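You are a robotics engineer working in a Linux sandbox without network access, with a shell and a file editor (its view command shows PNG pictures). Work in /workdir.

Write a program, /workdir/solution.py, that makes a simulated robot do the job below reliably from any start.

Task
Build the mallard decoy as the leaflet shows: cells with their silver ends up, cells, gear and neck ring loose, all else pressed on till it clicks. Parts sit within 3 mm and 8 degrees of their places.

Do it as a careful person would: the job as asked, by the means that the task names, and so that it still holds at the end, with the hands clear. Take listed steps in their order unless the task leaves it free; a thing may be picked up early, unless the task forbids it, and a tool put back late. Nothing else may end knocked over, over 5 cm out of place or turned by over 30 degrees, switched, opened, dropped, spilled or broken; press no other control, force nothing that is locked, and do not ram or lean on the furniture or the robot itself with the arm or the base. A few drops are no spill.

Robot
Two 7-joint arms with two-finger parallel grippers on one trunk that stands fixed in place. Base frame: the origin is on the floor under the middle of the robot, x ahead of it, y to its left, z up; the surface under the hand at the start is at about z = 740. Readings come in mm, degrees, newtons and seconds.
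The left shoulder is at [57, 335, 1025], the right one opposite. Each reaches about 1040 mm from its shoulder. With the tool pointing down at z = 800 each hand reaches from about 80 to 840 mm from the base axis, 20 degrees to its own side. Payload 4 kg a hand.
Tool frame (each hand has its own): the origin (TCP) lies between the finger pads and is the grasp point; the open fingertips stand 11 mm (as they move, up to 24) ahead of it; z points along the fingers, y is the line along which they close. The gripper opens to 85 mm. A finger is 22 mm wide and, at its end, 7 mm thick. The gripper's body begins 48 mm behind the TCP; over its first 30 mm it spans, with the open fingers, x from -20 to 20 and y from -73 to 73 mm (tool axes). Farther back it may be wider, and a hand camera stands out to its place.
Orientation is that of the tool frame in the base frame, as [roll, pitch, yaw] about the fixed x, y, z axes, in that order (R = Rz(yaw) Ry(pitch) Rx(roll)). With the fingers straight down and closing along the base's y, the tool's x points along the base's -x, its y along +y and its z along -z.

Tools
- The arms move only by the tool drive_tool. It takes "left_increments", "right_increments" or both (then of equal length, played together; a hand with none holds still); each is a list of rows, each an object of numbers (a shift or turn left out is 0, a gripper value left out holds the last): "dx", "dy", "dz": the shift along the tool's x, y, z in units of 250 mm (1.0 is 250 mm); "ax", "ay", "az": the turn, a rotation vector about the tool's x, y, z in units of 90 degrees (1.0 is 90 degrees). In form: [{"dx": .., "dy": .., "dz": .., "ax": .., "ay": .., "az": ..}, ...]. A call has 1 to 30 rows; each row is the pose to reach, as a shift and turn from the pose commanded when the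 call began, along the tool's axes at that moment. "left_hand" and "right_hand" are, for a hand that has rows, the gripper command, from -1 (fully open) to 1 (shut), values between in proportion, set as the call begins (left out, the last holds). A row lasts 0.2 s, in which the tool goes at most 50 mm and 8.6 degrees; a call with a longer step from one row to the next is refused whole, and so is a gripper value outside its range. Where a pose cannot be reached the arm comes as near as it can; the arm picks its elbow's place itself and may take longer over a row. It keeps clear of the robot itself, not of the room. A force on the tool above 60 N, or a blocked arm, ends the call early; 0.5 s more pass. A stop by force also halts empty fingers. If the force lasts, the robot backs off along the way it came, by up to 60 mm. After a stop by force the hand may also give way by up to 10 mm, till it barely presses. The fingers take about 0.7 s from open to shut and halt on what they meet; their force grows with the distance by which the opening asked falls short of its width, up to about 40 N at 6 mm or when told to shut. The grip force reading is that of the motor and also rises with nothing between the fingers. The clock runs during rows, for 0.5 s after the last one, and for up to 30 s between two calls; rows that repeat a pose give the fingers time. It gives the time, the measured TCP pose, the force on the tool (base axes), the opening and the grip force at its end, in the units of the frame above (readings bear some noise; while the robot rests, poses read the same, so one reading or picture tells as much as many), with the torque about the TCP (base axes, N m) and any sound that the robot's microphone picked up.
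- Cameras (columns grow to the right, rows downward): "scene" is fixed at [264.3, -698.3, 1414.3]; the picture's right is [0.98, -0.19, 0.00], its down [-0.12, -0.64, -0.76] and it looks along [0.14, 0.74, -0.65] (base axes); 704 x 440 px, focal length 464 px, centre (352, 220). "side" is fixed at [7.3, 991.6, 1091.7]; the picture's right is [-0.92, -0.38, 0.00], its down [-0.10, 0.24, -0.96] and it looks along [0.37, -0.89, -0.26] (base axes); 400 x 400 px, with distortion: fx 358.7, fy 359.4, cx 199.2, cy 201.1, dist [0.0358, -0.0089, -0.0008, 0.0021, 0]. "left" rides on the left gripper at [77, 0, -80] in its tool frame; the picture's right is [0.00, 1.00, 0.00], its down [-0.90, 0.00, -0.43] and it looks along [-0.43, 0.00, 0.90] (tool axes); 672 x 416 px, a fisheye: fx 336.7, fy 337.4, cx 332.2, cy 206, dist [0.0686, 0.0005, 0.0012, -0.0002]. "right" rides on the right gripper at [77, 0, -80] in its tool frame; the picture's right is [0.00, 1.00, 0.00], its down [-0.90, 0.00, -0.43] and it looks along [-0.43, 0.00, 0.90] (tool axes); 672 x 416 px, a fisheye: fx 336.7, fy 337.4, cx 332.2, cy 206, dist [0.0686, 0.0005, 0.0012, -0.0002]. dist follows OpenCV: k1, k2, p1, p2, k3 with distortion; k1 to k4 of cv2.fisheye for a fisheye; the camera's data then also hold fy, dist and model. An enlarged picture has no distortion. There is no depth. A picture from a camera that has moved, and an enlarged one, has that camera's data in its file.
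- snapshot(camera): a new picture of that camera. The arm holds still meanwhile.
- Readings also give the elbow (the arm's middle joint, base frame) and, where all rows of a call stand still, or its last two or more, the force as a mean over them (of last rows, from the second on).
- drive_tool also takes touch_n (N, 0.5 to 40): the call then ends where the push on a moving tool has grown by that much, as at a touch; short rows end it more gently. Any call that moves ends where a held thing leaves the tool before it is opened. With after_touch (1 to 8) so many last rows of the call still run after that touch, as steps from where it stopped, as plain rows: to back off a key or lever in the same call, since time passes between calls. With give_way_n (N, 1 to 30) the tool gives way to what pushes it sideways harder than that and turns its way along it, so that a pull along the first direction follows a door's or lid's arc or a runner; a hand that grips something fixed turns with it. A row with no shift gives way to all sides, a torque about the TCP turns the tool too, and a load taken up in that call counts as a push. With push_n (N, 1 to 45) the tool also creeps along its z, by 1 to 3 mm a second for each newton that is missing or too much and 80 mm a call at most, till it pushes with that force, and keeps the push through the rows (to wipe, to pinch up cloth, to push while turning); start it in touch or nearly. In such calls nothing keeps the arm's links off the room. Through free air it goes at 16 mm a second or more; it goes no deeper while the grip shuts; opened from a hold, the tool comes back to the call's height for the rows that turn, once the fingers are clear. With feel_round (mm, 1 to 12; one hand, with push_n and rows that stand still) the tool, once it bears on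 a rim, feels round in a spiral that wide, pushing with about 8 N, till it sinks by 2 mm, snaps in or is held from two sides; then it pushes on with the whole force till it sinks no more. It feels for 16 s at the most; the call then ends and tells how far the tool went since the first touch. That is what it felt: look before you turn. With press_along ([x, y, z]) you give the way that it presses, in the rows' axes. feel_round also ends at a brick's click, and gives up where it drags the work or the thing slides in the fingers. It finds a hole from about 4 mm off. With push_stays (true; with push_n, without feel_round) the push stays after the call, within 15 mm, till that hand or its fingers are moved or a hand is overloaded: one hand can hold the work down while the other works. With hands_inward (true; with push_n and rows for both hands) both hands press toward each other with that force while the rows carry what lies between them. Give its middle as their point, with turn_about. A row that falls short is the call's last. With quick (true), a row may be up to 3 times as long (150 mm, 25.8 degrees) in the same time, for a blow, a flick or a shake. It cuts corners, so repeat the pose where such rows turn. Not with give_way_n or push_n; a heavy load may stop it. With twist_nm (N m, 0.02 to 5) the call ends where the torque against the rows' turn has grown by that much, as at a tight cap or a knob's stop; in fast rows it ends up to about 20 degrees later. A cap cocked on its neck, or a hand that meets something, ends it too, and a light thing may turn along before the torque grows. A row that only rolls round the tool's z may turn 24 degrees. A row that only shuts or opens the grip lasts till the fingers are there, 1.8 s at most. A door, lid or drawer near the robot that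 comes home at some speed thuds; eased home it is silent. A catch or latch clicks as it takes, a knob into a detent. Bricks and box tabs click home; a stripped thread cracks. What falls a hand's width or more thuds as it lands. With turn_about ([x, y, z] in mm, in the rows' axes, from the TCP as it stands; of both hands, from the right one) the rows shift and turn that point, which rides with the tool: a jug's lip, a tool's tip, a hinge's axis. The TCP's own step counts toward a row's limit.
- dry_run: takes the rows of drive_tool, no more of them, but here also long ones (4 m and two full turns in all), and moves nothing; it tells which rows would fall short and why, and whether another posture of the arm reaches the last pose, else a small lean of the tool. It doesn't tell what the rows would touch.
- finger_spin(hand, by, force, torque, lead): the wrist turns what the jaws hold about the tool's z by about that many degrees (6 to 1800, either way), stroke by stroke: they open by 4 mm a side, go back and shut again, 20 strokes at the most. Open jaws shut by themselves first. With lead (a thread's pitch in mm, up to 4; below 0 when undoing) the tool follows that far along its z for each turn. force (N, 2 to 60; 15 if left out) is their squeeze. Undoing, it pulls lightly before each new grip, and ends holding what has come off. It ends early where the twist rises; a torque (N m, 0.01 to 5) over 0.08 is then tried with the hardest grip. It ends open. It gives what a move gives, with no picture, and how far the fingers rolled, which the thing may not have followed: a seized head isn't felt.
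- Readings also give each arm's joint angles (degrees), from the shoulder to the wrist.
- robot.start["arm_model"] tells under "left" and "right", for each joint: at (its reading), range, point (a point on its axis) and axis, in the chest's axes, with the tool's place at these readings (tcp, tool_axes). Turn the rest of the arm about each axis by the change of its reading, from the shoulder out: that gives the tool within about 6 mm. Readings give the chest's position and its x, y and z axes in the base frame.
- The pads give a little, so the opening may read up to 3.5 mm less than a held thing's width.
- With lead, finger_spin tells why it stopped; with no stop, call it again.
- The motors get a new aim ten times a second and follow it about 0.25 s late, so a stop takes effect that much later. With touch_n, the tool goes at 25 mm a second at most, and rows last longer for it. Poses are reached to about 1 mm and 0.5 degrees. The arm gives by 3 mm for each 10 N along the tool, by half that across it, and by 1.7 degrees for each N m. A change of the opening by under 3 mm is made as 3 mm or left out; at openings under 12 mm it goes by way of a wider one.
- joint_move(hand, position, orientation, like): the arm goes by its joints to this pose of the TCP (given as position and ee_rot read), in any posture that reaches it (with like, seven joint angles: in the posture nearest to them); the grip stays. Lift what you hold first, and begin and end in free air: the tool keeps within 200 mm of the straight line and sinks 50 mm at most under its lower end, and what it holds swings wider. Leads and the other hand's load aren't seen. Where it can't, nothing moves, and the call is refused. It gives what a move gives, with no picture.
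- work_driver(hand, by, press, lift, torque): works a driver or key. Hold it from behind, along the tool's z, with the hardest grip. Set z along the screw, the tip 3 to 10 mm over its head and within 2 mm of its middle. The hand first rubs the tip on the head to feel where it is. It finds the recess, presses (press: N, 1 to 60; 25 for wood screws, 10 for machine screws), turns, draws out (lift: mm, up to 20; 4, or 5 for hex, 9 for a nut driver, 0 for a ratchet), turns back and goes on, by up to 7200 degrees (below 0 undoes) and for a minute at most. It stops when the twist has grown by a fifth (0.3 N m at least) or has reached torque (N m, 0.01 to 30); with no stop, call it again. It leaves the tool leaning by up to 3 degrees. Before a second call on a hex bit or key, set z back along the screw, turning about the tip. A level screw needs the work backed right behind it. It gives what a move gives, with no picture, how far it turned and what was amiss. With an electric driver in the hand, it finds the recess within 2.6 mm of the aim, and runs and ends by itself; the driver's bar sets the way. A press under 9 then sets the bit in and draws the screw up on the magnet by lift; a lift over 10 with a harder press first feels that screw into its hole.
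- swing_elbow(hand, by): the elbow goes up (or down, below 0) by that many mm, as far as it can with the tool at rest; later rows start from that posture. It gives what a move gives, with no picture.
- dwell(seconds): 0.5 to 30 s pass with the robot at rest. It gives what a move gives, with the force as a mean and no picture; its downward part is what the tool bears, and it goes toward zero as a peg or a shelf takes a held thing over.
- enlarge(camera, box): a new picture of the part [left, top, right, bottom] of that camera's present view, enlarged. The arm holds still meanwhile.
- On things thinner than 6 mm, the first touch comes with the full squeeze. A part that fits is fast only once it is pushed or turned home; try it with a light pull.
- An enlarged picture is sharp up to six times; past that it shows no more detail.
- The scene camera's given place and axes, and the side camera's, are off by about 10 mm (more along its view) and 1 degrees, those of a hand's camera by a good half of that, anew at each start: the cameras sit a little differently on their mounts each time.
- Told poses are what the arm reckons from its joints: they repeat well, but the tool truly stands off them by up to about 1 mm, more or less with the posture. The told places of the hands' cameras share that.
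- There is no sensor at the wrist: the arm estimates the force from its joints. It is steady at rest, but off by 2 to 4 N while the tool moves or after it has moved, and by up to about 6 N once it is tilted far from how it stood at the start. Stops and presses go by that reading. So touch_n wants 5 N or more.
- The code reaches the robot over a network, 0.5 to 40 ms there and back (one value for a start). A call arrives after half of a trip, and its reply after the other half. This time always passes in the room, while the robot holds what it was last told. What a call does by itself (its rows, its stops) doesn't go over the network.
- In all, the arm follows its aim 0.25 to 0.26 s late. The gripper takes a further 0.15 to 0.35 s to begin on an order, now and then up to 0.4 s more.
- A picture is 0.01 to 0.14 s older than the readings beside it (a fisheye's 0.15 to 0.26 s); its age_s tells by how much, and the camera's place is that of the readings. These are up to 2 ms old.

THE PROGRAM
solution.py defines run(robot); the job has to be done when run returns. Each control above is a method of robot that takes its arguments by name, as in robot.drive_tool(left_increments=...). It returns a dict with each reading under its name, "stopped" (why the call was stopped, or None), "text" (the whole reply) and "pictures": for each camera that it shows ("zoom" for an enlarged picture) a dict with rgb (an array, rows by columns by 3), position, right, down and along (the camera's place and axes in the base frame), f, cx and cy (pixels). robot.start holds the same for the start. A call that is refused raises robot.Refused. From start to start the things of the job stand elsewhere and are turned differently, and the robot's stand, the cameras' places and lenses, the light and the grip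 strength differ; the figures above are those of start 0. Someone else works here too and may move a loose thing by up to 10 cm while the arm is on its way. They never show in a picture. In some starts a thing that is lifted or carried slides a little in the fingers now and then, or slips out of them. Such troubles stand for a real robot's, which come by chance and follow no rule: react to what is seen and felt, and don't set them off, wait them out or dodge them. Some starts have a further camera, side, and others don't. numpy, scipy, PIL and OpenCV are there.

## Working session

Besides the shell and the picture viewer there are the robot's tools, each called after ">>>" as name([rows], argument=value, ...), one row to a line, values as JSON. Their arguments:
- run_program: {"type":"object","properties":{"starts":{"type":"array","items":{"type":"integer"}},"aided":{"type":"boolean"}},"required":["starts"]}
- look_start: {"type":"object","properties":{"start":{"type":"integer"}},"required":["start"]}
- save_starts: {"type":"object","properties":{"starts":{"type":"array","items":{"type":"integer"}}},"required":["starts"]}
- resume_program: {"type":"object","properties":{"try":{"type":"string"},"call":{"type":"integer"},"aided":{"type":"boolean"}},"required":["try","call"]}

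Start 0 reads:
clock: 0.0
left_position: [456.7, 294.3, 1031.8]
left_ee_rot: [-180.0, -0.1, 179.9]
left_contact_force: [0.0, 0.0, 0.0]
left_torque: [0.0, 0.0, 0.0]
left_gripper_width: 85.1
left_grip_force: 0.0
left_joint angles: [-27.8, 18.7, -44.2, 92.5, 13.3, 74.4, 161.6]
left_elbow: [172.0, 396.9, 1425.1]
right_position: [425.1, -173.4, 1127.4]
right_ee_rot: [-180.0, -0.1, -179.9]
right_contact_force: [0.0, 0.0, 0.0]
right_torque: [0.0, 0.0, 0.0]
right_gripper_width: 85.1
right_grip_force: 0.0
right_joint angles: [-5.3, 14.9, -38.6, 77.6, 9.2, 90.8, 147.9]
right_elbow: [163.0, -346.0, 1432.1]
chest position: [0.0, -0.3, 1024.8]
chest axes: [[1.0, 0.0, 0.0], [0.0, 1.0, 0.0], [0.0, 0.0, 1.0]]
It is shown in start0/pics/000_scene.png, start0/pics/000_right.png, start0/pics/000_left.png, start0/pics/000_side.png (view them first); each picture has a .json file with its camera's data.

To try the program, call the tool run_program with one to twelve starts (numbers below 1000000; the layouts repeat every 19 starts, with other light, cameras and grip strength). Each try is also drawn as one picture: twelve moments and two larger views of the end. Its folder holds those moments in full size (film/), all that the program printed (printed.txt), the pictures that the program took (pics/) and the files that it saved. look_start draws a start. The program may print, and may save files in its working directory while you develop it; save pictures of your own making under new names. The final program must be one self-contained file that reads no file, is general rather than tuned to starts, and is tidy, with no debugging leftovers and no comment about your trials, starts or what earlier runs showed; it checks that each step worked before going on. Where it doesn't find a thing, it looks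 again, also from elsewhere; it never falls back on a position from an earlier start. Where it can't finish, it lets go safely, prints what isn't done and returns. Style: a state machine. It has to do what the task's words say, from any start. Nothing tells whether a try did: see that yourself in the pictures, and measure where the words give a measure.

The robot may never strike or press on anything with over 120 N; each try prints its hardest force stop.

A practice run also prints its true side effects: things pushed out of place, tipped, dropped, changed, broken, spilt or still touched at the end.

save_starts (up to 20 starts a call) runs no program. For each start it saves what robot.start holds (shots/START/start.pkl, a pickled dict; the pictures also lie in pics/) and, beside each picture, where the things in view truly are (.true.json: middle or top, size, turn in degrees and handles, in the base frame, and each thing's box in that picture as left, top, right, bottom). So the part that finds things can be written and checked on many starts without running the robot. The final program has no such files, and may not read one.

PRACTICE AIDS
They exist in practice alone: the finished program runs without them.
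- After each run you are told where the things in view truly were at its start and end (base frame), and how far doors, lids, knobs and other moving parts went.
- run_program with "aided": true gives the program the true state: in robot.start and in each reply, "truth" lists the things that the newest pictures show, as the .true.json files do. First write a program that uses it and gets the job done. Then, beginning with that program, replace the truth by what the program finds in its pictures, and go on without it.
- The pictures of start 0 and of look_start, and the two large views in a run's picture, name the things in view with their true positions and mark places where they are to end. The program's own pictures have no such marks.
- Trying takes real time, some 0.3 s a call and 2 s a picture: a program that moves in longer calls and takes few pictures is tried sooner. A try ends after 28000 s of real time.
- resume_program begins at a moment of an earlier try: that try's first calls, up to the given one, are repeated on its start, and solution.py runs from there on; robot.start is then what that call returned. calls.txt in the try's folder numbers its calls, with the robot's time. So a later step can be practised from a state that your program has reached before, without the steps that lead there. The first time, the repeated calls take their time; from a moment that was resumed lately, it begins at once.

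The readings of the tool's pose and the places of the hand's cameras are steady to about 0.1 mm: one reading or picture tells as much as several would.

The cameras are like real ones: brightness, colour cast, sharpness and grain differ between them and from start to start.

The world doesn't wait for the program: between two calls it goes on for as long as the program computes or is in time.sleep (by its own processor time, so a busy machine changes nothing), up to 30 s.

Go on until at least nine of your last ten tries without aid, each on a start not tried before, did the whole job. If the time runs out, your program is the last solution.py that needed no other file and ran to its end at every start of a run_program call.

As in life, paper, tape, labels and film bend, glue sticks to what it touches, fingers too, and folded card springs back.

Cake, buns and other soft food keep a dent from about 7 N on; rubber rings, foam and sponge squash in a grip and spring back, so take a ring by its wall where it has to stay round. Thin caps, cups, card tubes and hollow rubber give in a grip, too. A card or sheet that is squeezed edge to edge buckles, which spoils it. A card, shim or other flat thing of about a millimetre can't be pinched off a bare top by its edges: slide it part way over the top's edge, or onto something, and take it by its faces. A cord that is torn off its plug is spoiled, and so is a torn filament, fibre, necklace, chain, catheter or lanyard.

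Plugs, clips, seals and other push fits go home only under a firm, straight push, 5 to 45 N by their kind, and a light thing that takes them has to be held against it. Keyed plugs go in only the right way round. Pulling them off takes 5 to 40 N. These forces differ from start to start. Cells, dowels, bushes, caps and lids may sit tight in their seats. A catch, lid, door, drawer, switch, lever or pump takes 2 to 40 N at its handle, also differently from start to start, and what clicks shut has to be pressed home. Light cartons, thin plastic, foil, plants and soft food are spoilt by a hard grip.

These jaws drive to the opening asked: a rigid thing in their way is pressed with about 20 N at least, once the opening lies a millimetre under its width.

```bash
cd /workdir; ls -laR . | head -50; for f in start0/pics/*.json; do echo $f; cat $f; echo; done; nproc; free -g; python3 -c "import cv2, scipy, numpy; print(cv2.__version__, scipy.__version__, numpy.__version__)"; python3 --version; pip list 2>/dev/null
```

```text
.:
total 16
drwxr-xr-x  4 agent agent 4096 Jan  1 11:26 .
drwxr-xr-x 22 root  root  4096 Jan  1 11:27 ..
drwxr-xr-x  2 agent agent 4096 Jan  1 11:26 pics
drwxr-xr-x  3 agent agent 4096 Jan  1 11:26 start0

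./pics:
total 8
drwxr-xr-x 2 agent agent 4096 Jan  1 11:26 .
drwxr-xr-x 4 agent agent 4096 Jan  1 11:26 ..

./start0:
total 12
drwxr-xr-x 3 agent agent 4096 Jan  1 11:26 .
drwxr-xr-x 4 agent agent 4096 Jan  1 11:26 ..
drwxr-xr-x 2 agent agent 4096 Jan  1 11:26 pics

./start0/pics:
total 1640
drwxr-xr-x 2 agent agent   4096 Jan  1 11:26 .
drwxr-xr-x 3 agent agent   4096 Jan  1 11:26 ..
-rw-r--r-- 1 agent agent    271 Jan  1  1970 000_left.json
-rw-r--r-- 1 agent agent 428999 Jan  1  1970 000_left.png
-rw-r--r-- 1 agent agent    271 Jan  1  1970 000_right.json
-rw-r--r-- 1 agent agent 367775 Jan  1  1970 000_right.png
-rw-r--r-- 1 agent agent    196 Jan  1  1970 000_scene.json
-rw-r--r-- 1 agent agent 586354 Jan  1  1970 000_scene.png
-rw-r--r-- 1 agent agent    274 Jan  1  1970 000_side.json
-rw-r--r-- 1 agent agent 265059 Jan  1  1970 000_side.png
start0/pics/000_left.json
{"position": [380.5, 293.9, 1110.5], "right": [0.0013, 1.0, -0.0011], "down": [0.9034, -0.0007, 0.4286], "along": [0.4286, -0.0015, -0.9034], "f": 336.7, "cx": 332.2, "cy": 206.0, "fy": 337.4, "dist": [0.0686, 0.0005, 0.0012, -0.0002], "model": "fisheye", "age_s": 0.168}
start0/pics/000_right.json
{"position": [348.2, -172.9, 1207.4], "right": [-0.0019, 1.0, -0.0005], "down": [0.9035, 0.0019, 0.4285], "along": [0.4285, 0.0003, -0.9035], "f": 336.7, "cx": 332.2, "cy": 206.0, "fy": 337.4, "dist": [0.0686, 0.0005, 0.0012, -0.0002], "model": "fisheye", "age_s": 0.155}
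start0/pics/000_scene.json
{"position": [264.3, -698.3, 1414.3], "right": [0.9819, -0.1896, 0.0], "down": [-0.1235, -0.6397, -0.7586], "along": [0.1438, 0.7448, -0.6516], "f": 463.6, "cx": 352.0, "cy": 220.0, "age_s": 0.12}
start0/pics/000_side.json
{"position": [7.3, 991.6, 1091.7], "right": [-0.9245, -0.3812, 0.0], "down": [-0.1009, 0.2448, -0.9643], "along": [0.3676, -0.8915, -0.2648], "f": 358.7, "cx": 199.2, "cy": 201.1, "fy": 359.4, "dist": [0.0358, -0.0089, -0.0008, 0.0021, 0], "model": "radial", "age_s": 0.114}
2
               total        used        free      shared  buff/cache   available
Mem:               3           0           3           0           0           3
Swap:              0           0           0
4.12.0 1.16.1 2.3.5
Python 3.13.15
```

View /workdir/start0/pics/000_scene.png

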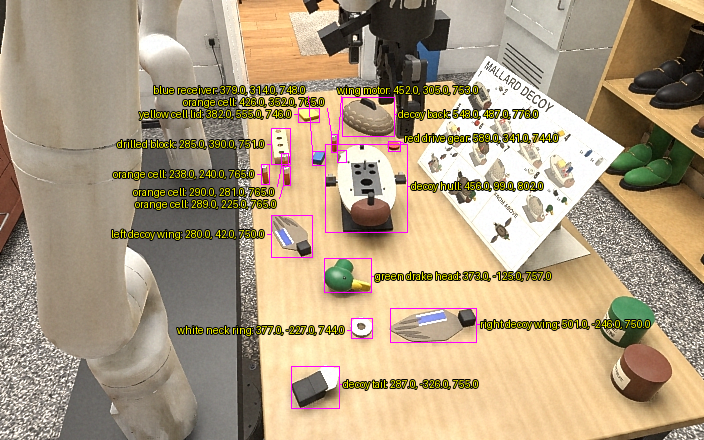

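View /workdir/start0/pics/000_right.png

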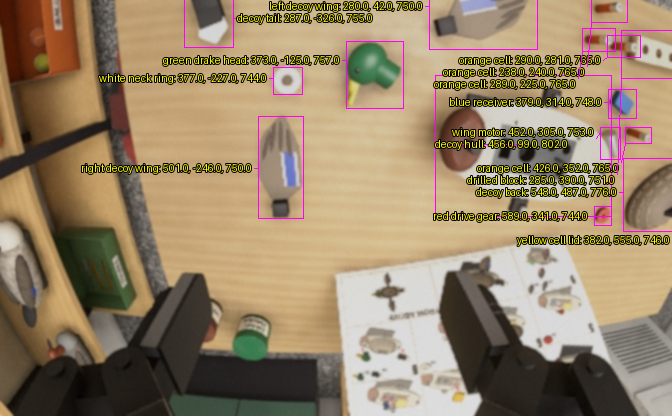

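View /workdir/start0/pics/000_left.png

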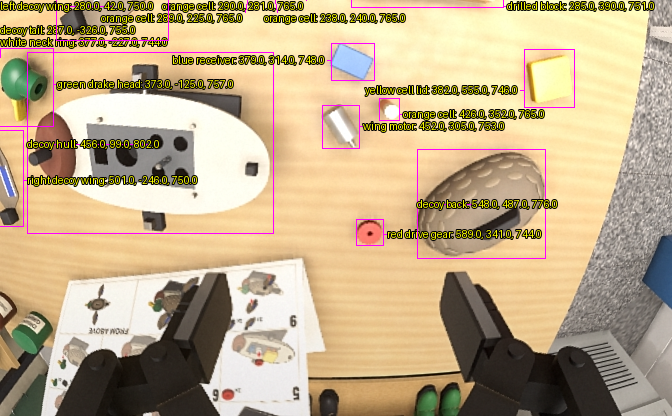

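View /workdir/start0/pics/000_side.png

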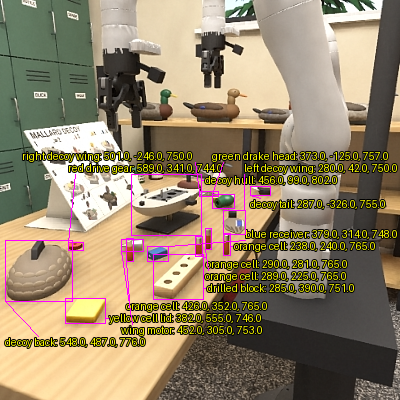

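>>> save_starts(starts=[0,1,2,3,4,5,6,7,8,9,10,11,12,13,14,15,16,17,18])

```text
shots/0: start.pkl, pics/000_scene.true.json, pics/000_right.true.json, pics/000_left.true.json, pics/000_side.true.json
shots/1: start.pkl, pics/000_scene.true.json, pics/000_right.true.json, pics/000_left.true.json, pics/000_side.true.json
shots/2: start.pkl, pics/000_scene.true.json, pics/000_right.true.json, pics/000_left.true.json, pics/000_side.true.json
shots/3: start.pkl, pics/000_scene.true.json, pics/000_right.true.json, pics/000_left.true.json, pics/000_side.true.json
shots/4: start.pkl, pics/000_scene.true.json, pics/000_right.true.json, pics/000_left.true.json, pics/000_side.true.json
shots/5: start.pkl, pics/000_scene.true.json, pics/000_right.true.json, pics/000_left.true.json, pics/000_side.true.json
shots/6: start.pkl, pics/000_scene.true.json, pics/000_right.true.json, pics/000_left.true.json, pics/000_side.true.json
shots/7: start.pkl, pics/000_scene.true.json, pics/000_right.true.json, pics/000_left.true.json, pics/000_side.true.json
shots/8: start.pkl, pics/000_scene.true.json, pics/000_right.true.json, pics/000_left.true.json, pics/000_side.true.json
shots/9: start.pkl, pics/000_scene.true.json, pics/000_right.true.json, pics/000_left.true.json, pics/000_side.true.json
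shots/10: start.pkl, pics/000_scene.true.json, pics/000_right.true.json, pics/000_left.true.json, pics/000_side.true.json
shots/11: start.pkl, pics/000_scene.true.json, pics/000_right.true.json, pics/000_left.true.json, pics/000_side.true.json
shots/12: start.pkl, pics/000_scene.true.json, pics/000_right.true.json, pics/000_left.true.json, pics/000_side.true.json
shots/13: start.pkl, pics/000_scene.true.json, pics/000_right.true.json, pics/000_left.true.json, pics/000_side.true.json
shots/14: start.pkl, pics/000_scene.true.json, pics/000_right.true.json, pics/000_left.true.json, pics/000_side.true.json
shots/15: start.pkl, pics/000_scene.true.json, pics/000_right.true.json, pics/000_left.true.json, pics/000_side.true.json
shots/16: start.pkl, pics/000_scene.true.json, pics/000_right.true.json, pics/000_left.true.json, pics/000_side.true.json
shots/17: start.pkl, pics/000_scene.true.json, pics/000_right.true.json, pics/000_left.true.json, pics/000_side.true.json
shots/18: start.pkl, pics/000_scene.true.json, pics/000_right.true.json, pics/000_left.true.json, pics/000_side.true.json
```

```bash
cd /workdir; ls -la shots/0 shots/0/pics; cat shots/0/pics/000_scene.true.json; python3 -c "
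import pickle
d=pickle.load(open('shots/0/start.pkl','rb'))
for k,v in d.items():
    if k=='pictures':
        for c,p in v.items(): print(c,{a:(b if a!='rgb' else b.shape) for a,b in p.items()})
    else: print(k,repr(v))
"
```

```text
shots/0:
total 3032
drwxr-xr-x  3 agent agent    4096 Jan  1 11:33 .
drwxr-xr-x 21 agent agent    4096 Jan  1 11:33 ..
drwxr-xr-x  2 agent agent    4096 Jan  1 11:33 pics
-rw-r--r--  1 agent agent 3091923 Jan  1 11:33 start.pkl

shots/0/pics:
total 1596
drwxr-xr-x 2 agent agent   4096 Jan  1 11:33 .
drwxr-xr-x 3 agent agent   4096 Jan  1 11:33 ..
-rw-r--r-- 1 agent agent    271 Jan  1  1970 000_left.json
-rw-r--r-- 1 agent agent 411082 Jan  1  1970 000_left.png
-rw-r--r-- 1 agent agent   2763 Jan  1  1970 000_left.true.json
-rw-r--r-- 1 agent agent    271 Jan  1  1970 000_right.json
-rw-r--r-- 1 agent agent 346680 Jan  1  1970 000_right.png
-rw-r--r-- 1 agent agent   2765 Jan  1  1970 000_right.true.json
-rw-r--r-- 1 agent agent    196 Jan  1  1970 000_scene.json
-rw-r--r-- 1 agent agent 580480 Jan  1  1970 000_scene.png
-rw-r--r-- 1 agent agent   2780 Jan  1  1970 000_scene.true.json
-rw-r--r-- 1 agent agent    274 Jan  1  1970 000_side.json
-rw-r--r-- 1 agent agent 248021 Jan  1  1970 000_side.png
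-rw-r--r-- 1 agent agent   2746 Jan  1  1970 000_side.true.json
{"time_s": 0.0, "things": [{"name": "decoy hull", "centre": [456.0, 99.0, 802.0], "size": [272.0, 178.0, 125.0], "yaw": -98.0, "tilt": 0, "foot_top_z": [740.0, 865.0], "box": [325, 144, 407, 232]}, {"name": "orange cell", "centre": [290.0, 281.0, 765.0], "size": [14.0, 14.0, 50.0], "yaw": 25.0, "tilt": 0, "foot_top_z": [740.0, 790.0], "box": [281, 153, 288, 166]}, {"name": "orange cell", "centre": [426.0, 352.0, 765.0], "size": [14.0, 14.0, 50.0], "yaw": -170.0, "tilt": 0, "foot_top_z": [740.0, 790.0], "box": [331, 134, 337, 152]}, {"name": "orange cell", "centre": [238.0, 240.0, 765.0], "size": [14.0, 14.0, 50.0], "yaw": 133.0, "tilt": 0, "foot_top_z": [740.0, 790.0], "box": [261, 164, 269, 184]}, {"name": "orange cell", "centre": [289.0, 225.0, 765.0], "size": [14.0, 14.0, 50.0], "yaw": 78.0, "tilt": 0, "foot_top_z": [740.0, 790.0], "box": [283, 166, 290, 185]}, {"name": "red drive gear", "centre": [589.0, 341.0, 744.0], "size": [33.0, 33.0, 9.0], "yaw": -112.0, "tilt": 0, "foot_top_z": [740.0, 749.0], "box": [388, 141, 400, 151]}, {"name": "white neck ring", "centre": [377.0, -227.0, 744.0], "size": [37.0, 37.0, 9.0], "yaw": -9.0, "tilt": 0, "foot_top_z": [740.0, 749.0], "box": [351, 318, 372, 338]}, {"name": "yellow cell lid", "centre": [382.0, 555.0, 746.0], "size": [49.0, 55.0, 13.0], "yaw": 18.0, "tilt": 0, "foot_top_z": [740.0, 753.0], "box": [298, 108, 319, 122]}, {"name": "wing motor", "centre": [452.0, 305.0, 753.0], "size": [26.0, 26.0, 50.0], "yaw": 31.0, "tilt": 90, "foot_top_z": [740.0, 766.0], "box": [337, 150, 346, 162]}, {"name": "blue receiver", "centre": [379.0, 314.0, 748.0], "size": [16.0, 26.0, 40.0], "yaw": -114.0, "tilt": 90, "foot_top_z": [740.0, 756.0], "box": [312, 151, 325, 165]},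 {"name": "decoy back", "centre": [548.0, 487.0, 776.0], "size": [178.0, 112.0, 73.0], "yaw": 121.0, "tilt": 0, "foot_top_z": [740.0, 813.0], "box": [342, 97, 394, 136]}, {"name": "green drake head", "centre": [373.0, -125.0, 757.0], "size": [92.0, 43.0, 64.0], "yaw": -33.0, "tilt": 84, "foot_top_z": [725.0, 790.0], "box": [324, 258, 371, 292]}, {"name": "decoy tail", "centre": [287.0, -326.0, 755.0], "size": [74.0, 41.0, 29.0], "yaw": -164.0, "tilt": 0, "foot_top_z": [740.0, 769.0], "box": [291, 366, 339, 408]}, {"name": "left decoy wing", "centre": [280.0, 42.0, 750.0], "size": [65.0, 150.0, 21.0], "yaw": 17.0, "tilt": 0, "foot_top_z": [740.0, 761.0], "box": [271, 215, 312, 257]}, {"name": "right decoy wing", "centre": [501.0, -246.0, 750.0], "size": [65.0, 150.0, 21.0], "yaw": -87.0, "tilt": 0, "foot_top_z": [740.0, 761.0], "box": [390, 308, 476, 342]}, {"name": "drilled block", "centre": [285.0, 390.0, 751.0], "size": [150.0, 40.0, 22.0], "yaw": -90.0, "tilt": 0, "foot_top_z": [740.0, 762.0], "box": [271, 128, 290, 164]}]}stopped None
text 'clock: 0.0\nleft_position: [456.7, 294.3, 1031.8]\nleft_ee_rot: [-180.0, -0.1, 179.9]\nleft_contact_force: [0.0, 0.0, 0.0]\nleft_torque: [0.0, 0.0, 0.0]\nleft_gripper_width: 85.1\nleft_grip_force: 0.0\nleft_joint angles: [-27.8, 18.7, -44.2, 92.5, 13.3, 74.4, 161.6]\nleft_elbow: [172.0, 396.9, 1425.1]\nright_position: [425.1, -173.4, 1127.4]\nright_ee_rot: [-180.0, -0.1, -179.9]\nright_contact_force: [0.0, 0.0, 0.0]\nright_torque: [0.0, 0.0, 0.0]\nright_gripper_width: 85.1\nright_grip_force: 0.0\nright_joint angles: [-5.3, 14.9, -38.6, 77.6, 9.2, 90.8, 147.9]\nright_elbow: [163.0, -346.0, 1432.1]\nchest position: [0.0, -0.3, 1024.8]\nchest axes: [[1.0, 0.0, 0.0], [0.0, 1.0, 0.0], [0.0, 0.0, 1.0]]'
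clock 0.0
left_position [456.7, 294.3, 1031.8]
left_ee_rot [-180.0, -0.1, 179.9]
left_contact_force [0.0, 0.0, 0.0]
left_torque [0.0, 0.0, 0.0]
left_gripper_width 85.1
left_grip_force 0.0
left_joint angles [-27.8, 18.7, -44.2, 92.5, 13.3, 74.4, 161.6]
left_elbow [172.0, 396.9, 1425.1]
right_position [425.1, -173.4, 1127.4]
right_ee_rot [-180.0, -0.1, -179.9]
right_contact_force [0.0, 0.0, 0.0]
right_torque [0.0, 0.0, 0.0]
right_gripper_width 85.1
right_grip_force 0.0
right_joint angles [-5.3, 14.9, -38.6, 77.6, 9.2, 90.8, 147.9]
right_elbow [163.0, -346.0, 1432.1]
chest position [0.0, -0.3, 1024.8]
chest axes [[1.0, 0.0, 0.0], [0.0, 1.0, 0.0], [0.0, 0.0, 1.0]]
scene {'position': array([ 264.3, -698.3, 1414.3]), 'right': array([ 0.9819, -0.1896,  0.    ]), 'down': array([-0.1235, -0.6397, -0.7586]), 'along': array([ 0.1438,  0.7448, -0.6516]), 'f': 463.6, 'cx': 352.0, 'cy': 220.0, 'age_s': 0.12, 'rgb': (440, 704, 3)}
right {'position': array([ 348.2, -172.9, 1207.4]), 'right': array([-1.9e-03,  1.0e+00, -5.0e-04]), 'down': array([0.9035, 0.0019, 0.4285]), 'along': array([ 4.285e-01,  3.000e-04, -9.035e-01]), 'f': 336.7, 'cx': 332.2, 'cy': 206.0, 'fy': 337.4, 'dist': array([ 0.0686,  0.0005,  0.0012, -0.0002]), 'model': 'fisheye', 'age_s': 0.155, 'rgb': (416, 672, 3)}
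left {'position': array([ 380.5,  293.9, 1110.5]), 'right': array([ 0.0013,  1.    , -0.0011]), 'down': array([ 9.034e-01, -7.000e-04,  4.286e-01]), 'along': array([ 0.4286, -0.0015, -0.9034]), 'f': 336.7, 'cx': 332.2, 'cy': 206.0, 'fy': 337.4, 'dist': array([ 0.0686,  0.0005,  0.0012, -0.0002]), 'model': 'fisheye', 'age_s': 0.168, 'rgb': (416, 672, 3)}
side {'position': array([   7.3,  991.6, 1091.7]), 'right': array([-0.9245, -0.3812,  0.    ]), 'down': array([-0.1009,  0.2448, -0.9643]), 'along': array([ 0.3676, -0.8915, -0.2648]), 'f': 358.7, 'cx': 199.2, 'cy': 201.1, 'fy': 359.4, 'dist': array([ 0.0358, -0.0089, -0.0008,  0.0021,  0.    ]), 'model': 'radial', 'age_s': 0.114, 'rgb': (400, 400, 3)}
arm_model {'left': {'at': [-27.81, 18.65, -44.17, 92.5, 13.32, 74.39, 161.59], 'range': [[-175.0, 175.0], [-126.0, 126.0], [-175.0, 175.0], [2.0, 145.0], [-175.0, 175.0], [-117.0, 117.0], [-175.0, 175.0]], 'point': [[60.0, 330.0, -128.4], [57.5, 334.8, 0.0], [114.0, 371.8, 199.3], [172.0, 397.2, 400.1], [360.6, 327.4, 345.1], [457.3, 294.9, 316.5], [456.9, 294.6, 149.0]], 'axis': [[0.0, 0.0, -1.0], [-0.4665, 0.8845, 0.0], [0.2829, 0.1492, 0.9475], [0.2494, 0.9424, -0.2229], [0.9129, -0.3056, -0.2705], [0.3172, 0.9484, -0.0011], [-0.0018, -0.0006, -1.0]], 'slides': [False, False, False, False, False, False, False], 'tcp': [456.7, 294.6, 7.0], 'tool_axes': [[-1.0, 0.0014, 0.0018], [0.0014, 1.0, -0.0006], [-0.0018, -0.0006, -1.0]]}, 'right': {'at': [-5.34, 14.89, -38.59, 77.6, 9.18, 90.76, 147.91], 'range': [[-175.0, 175.0], [-126.0, 126.0], [-175.0, 175.0], [2.0, 145.0], [-175.0, 175.0], [-117.0, 117.0], [-175.0, 175.0]], 'point': [[60.0, -330.0, -128.4], [59.5, -335.4, 0.0], [112.7, -346.7, 203.3], [163.2, -346.4, 407.6], [336.2, -230.1, 411.0], [425.8, -173.5, 412.3], [425.3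, -173.4, 244.8]], 'axis': [[0.0, 0.0, 1.0], [0.093, 0.9957, 0.0], [-0.2559, 0.0239, -0.9664], [-0.5275, 0.8343, 0.1603], [-0.8462, -0.5328, -0.0114], [-0.5329, 0.8462, 0.0008], [0.0019, 0.0003, 1.0]], 'slides': [False, False, False, False, False, False, False], 'tcp': [425.1, -173.4, 102.8], 'tool_axes': [[-1.0, -0.0019, 0.0019], [-0.0019, 1.0, -0.0003], [-0.0019, -0.0003, -1.0]]}}
```

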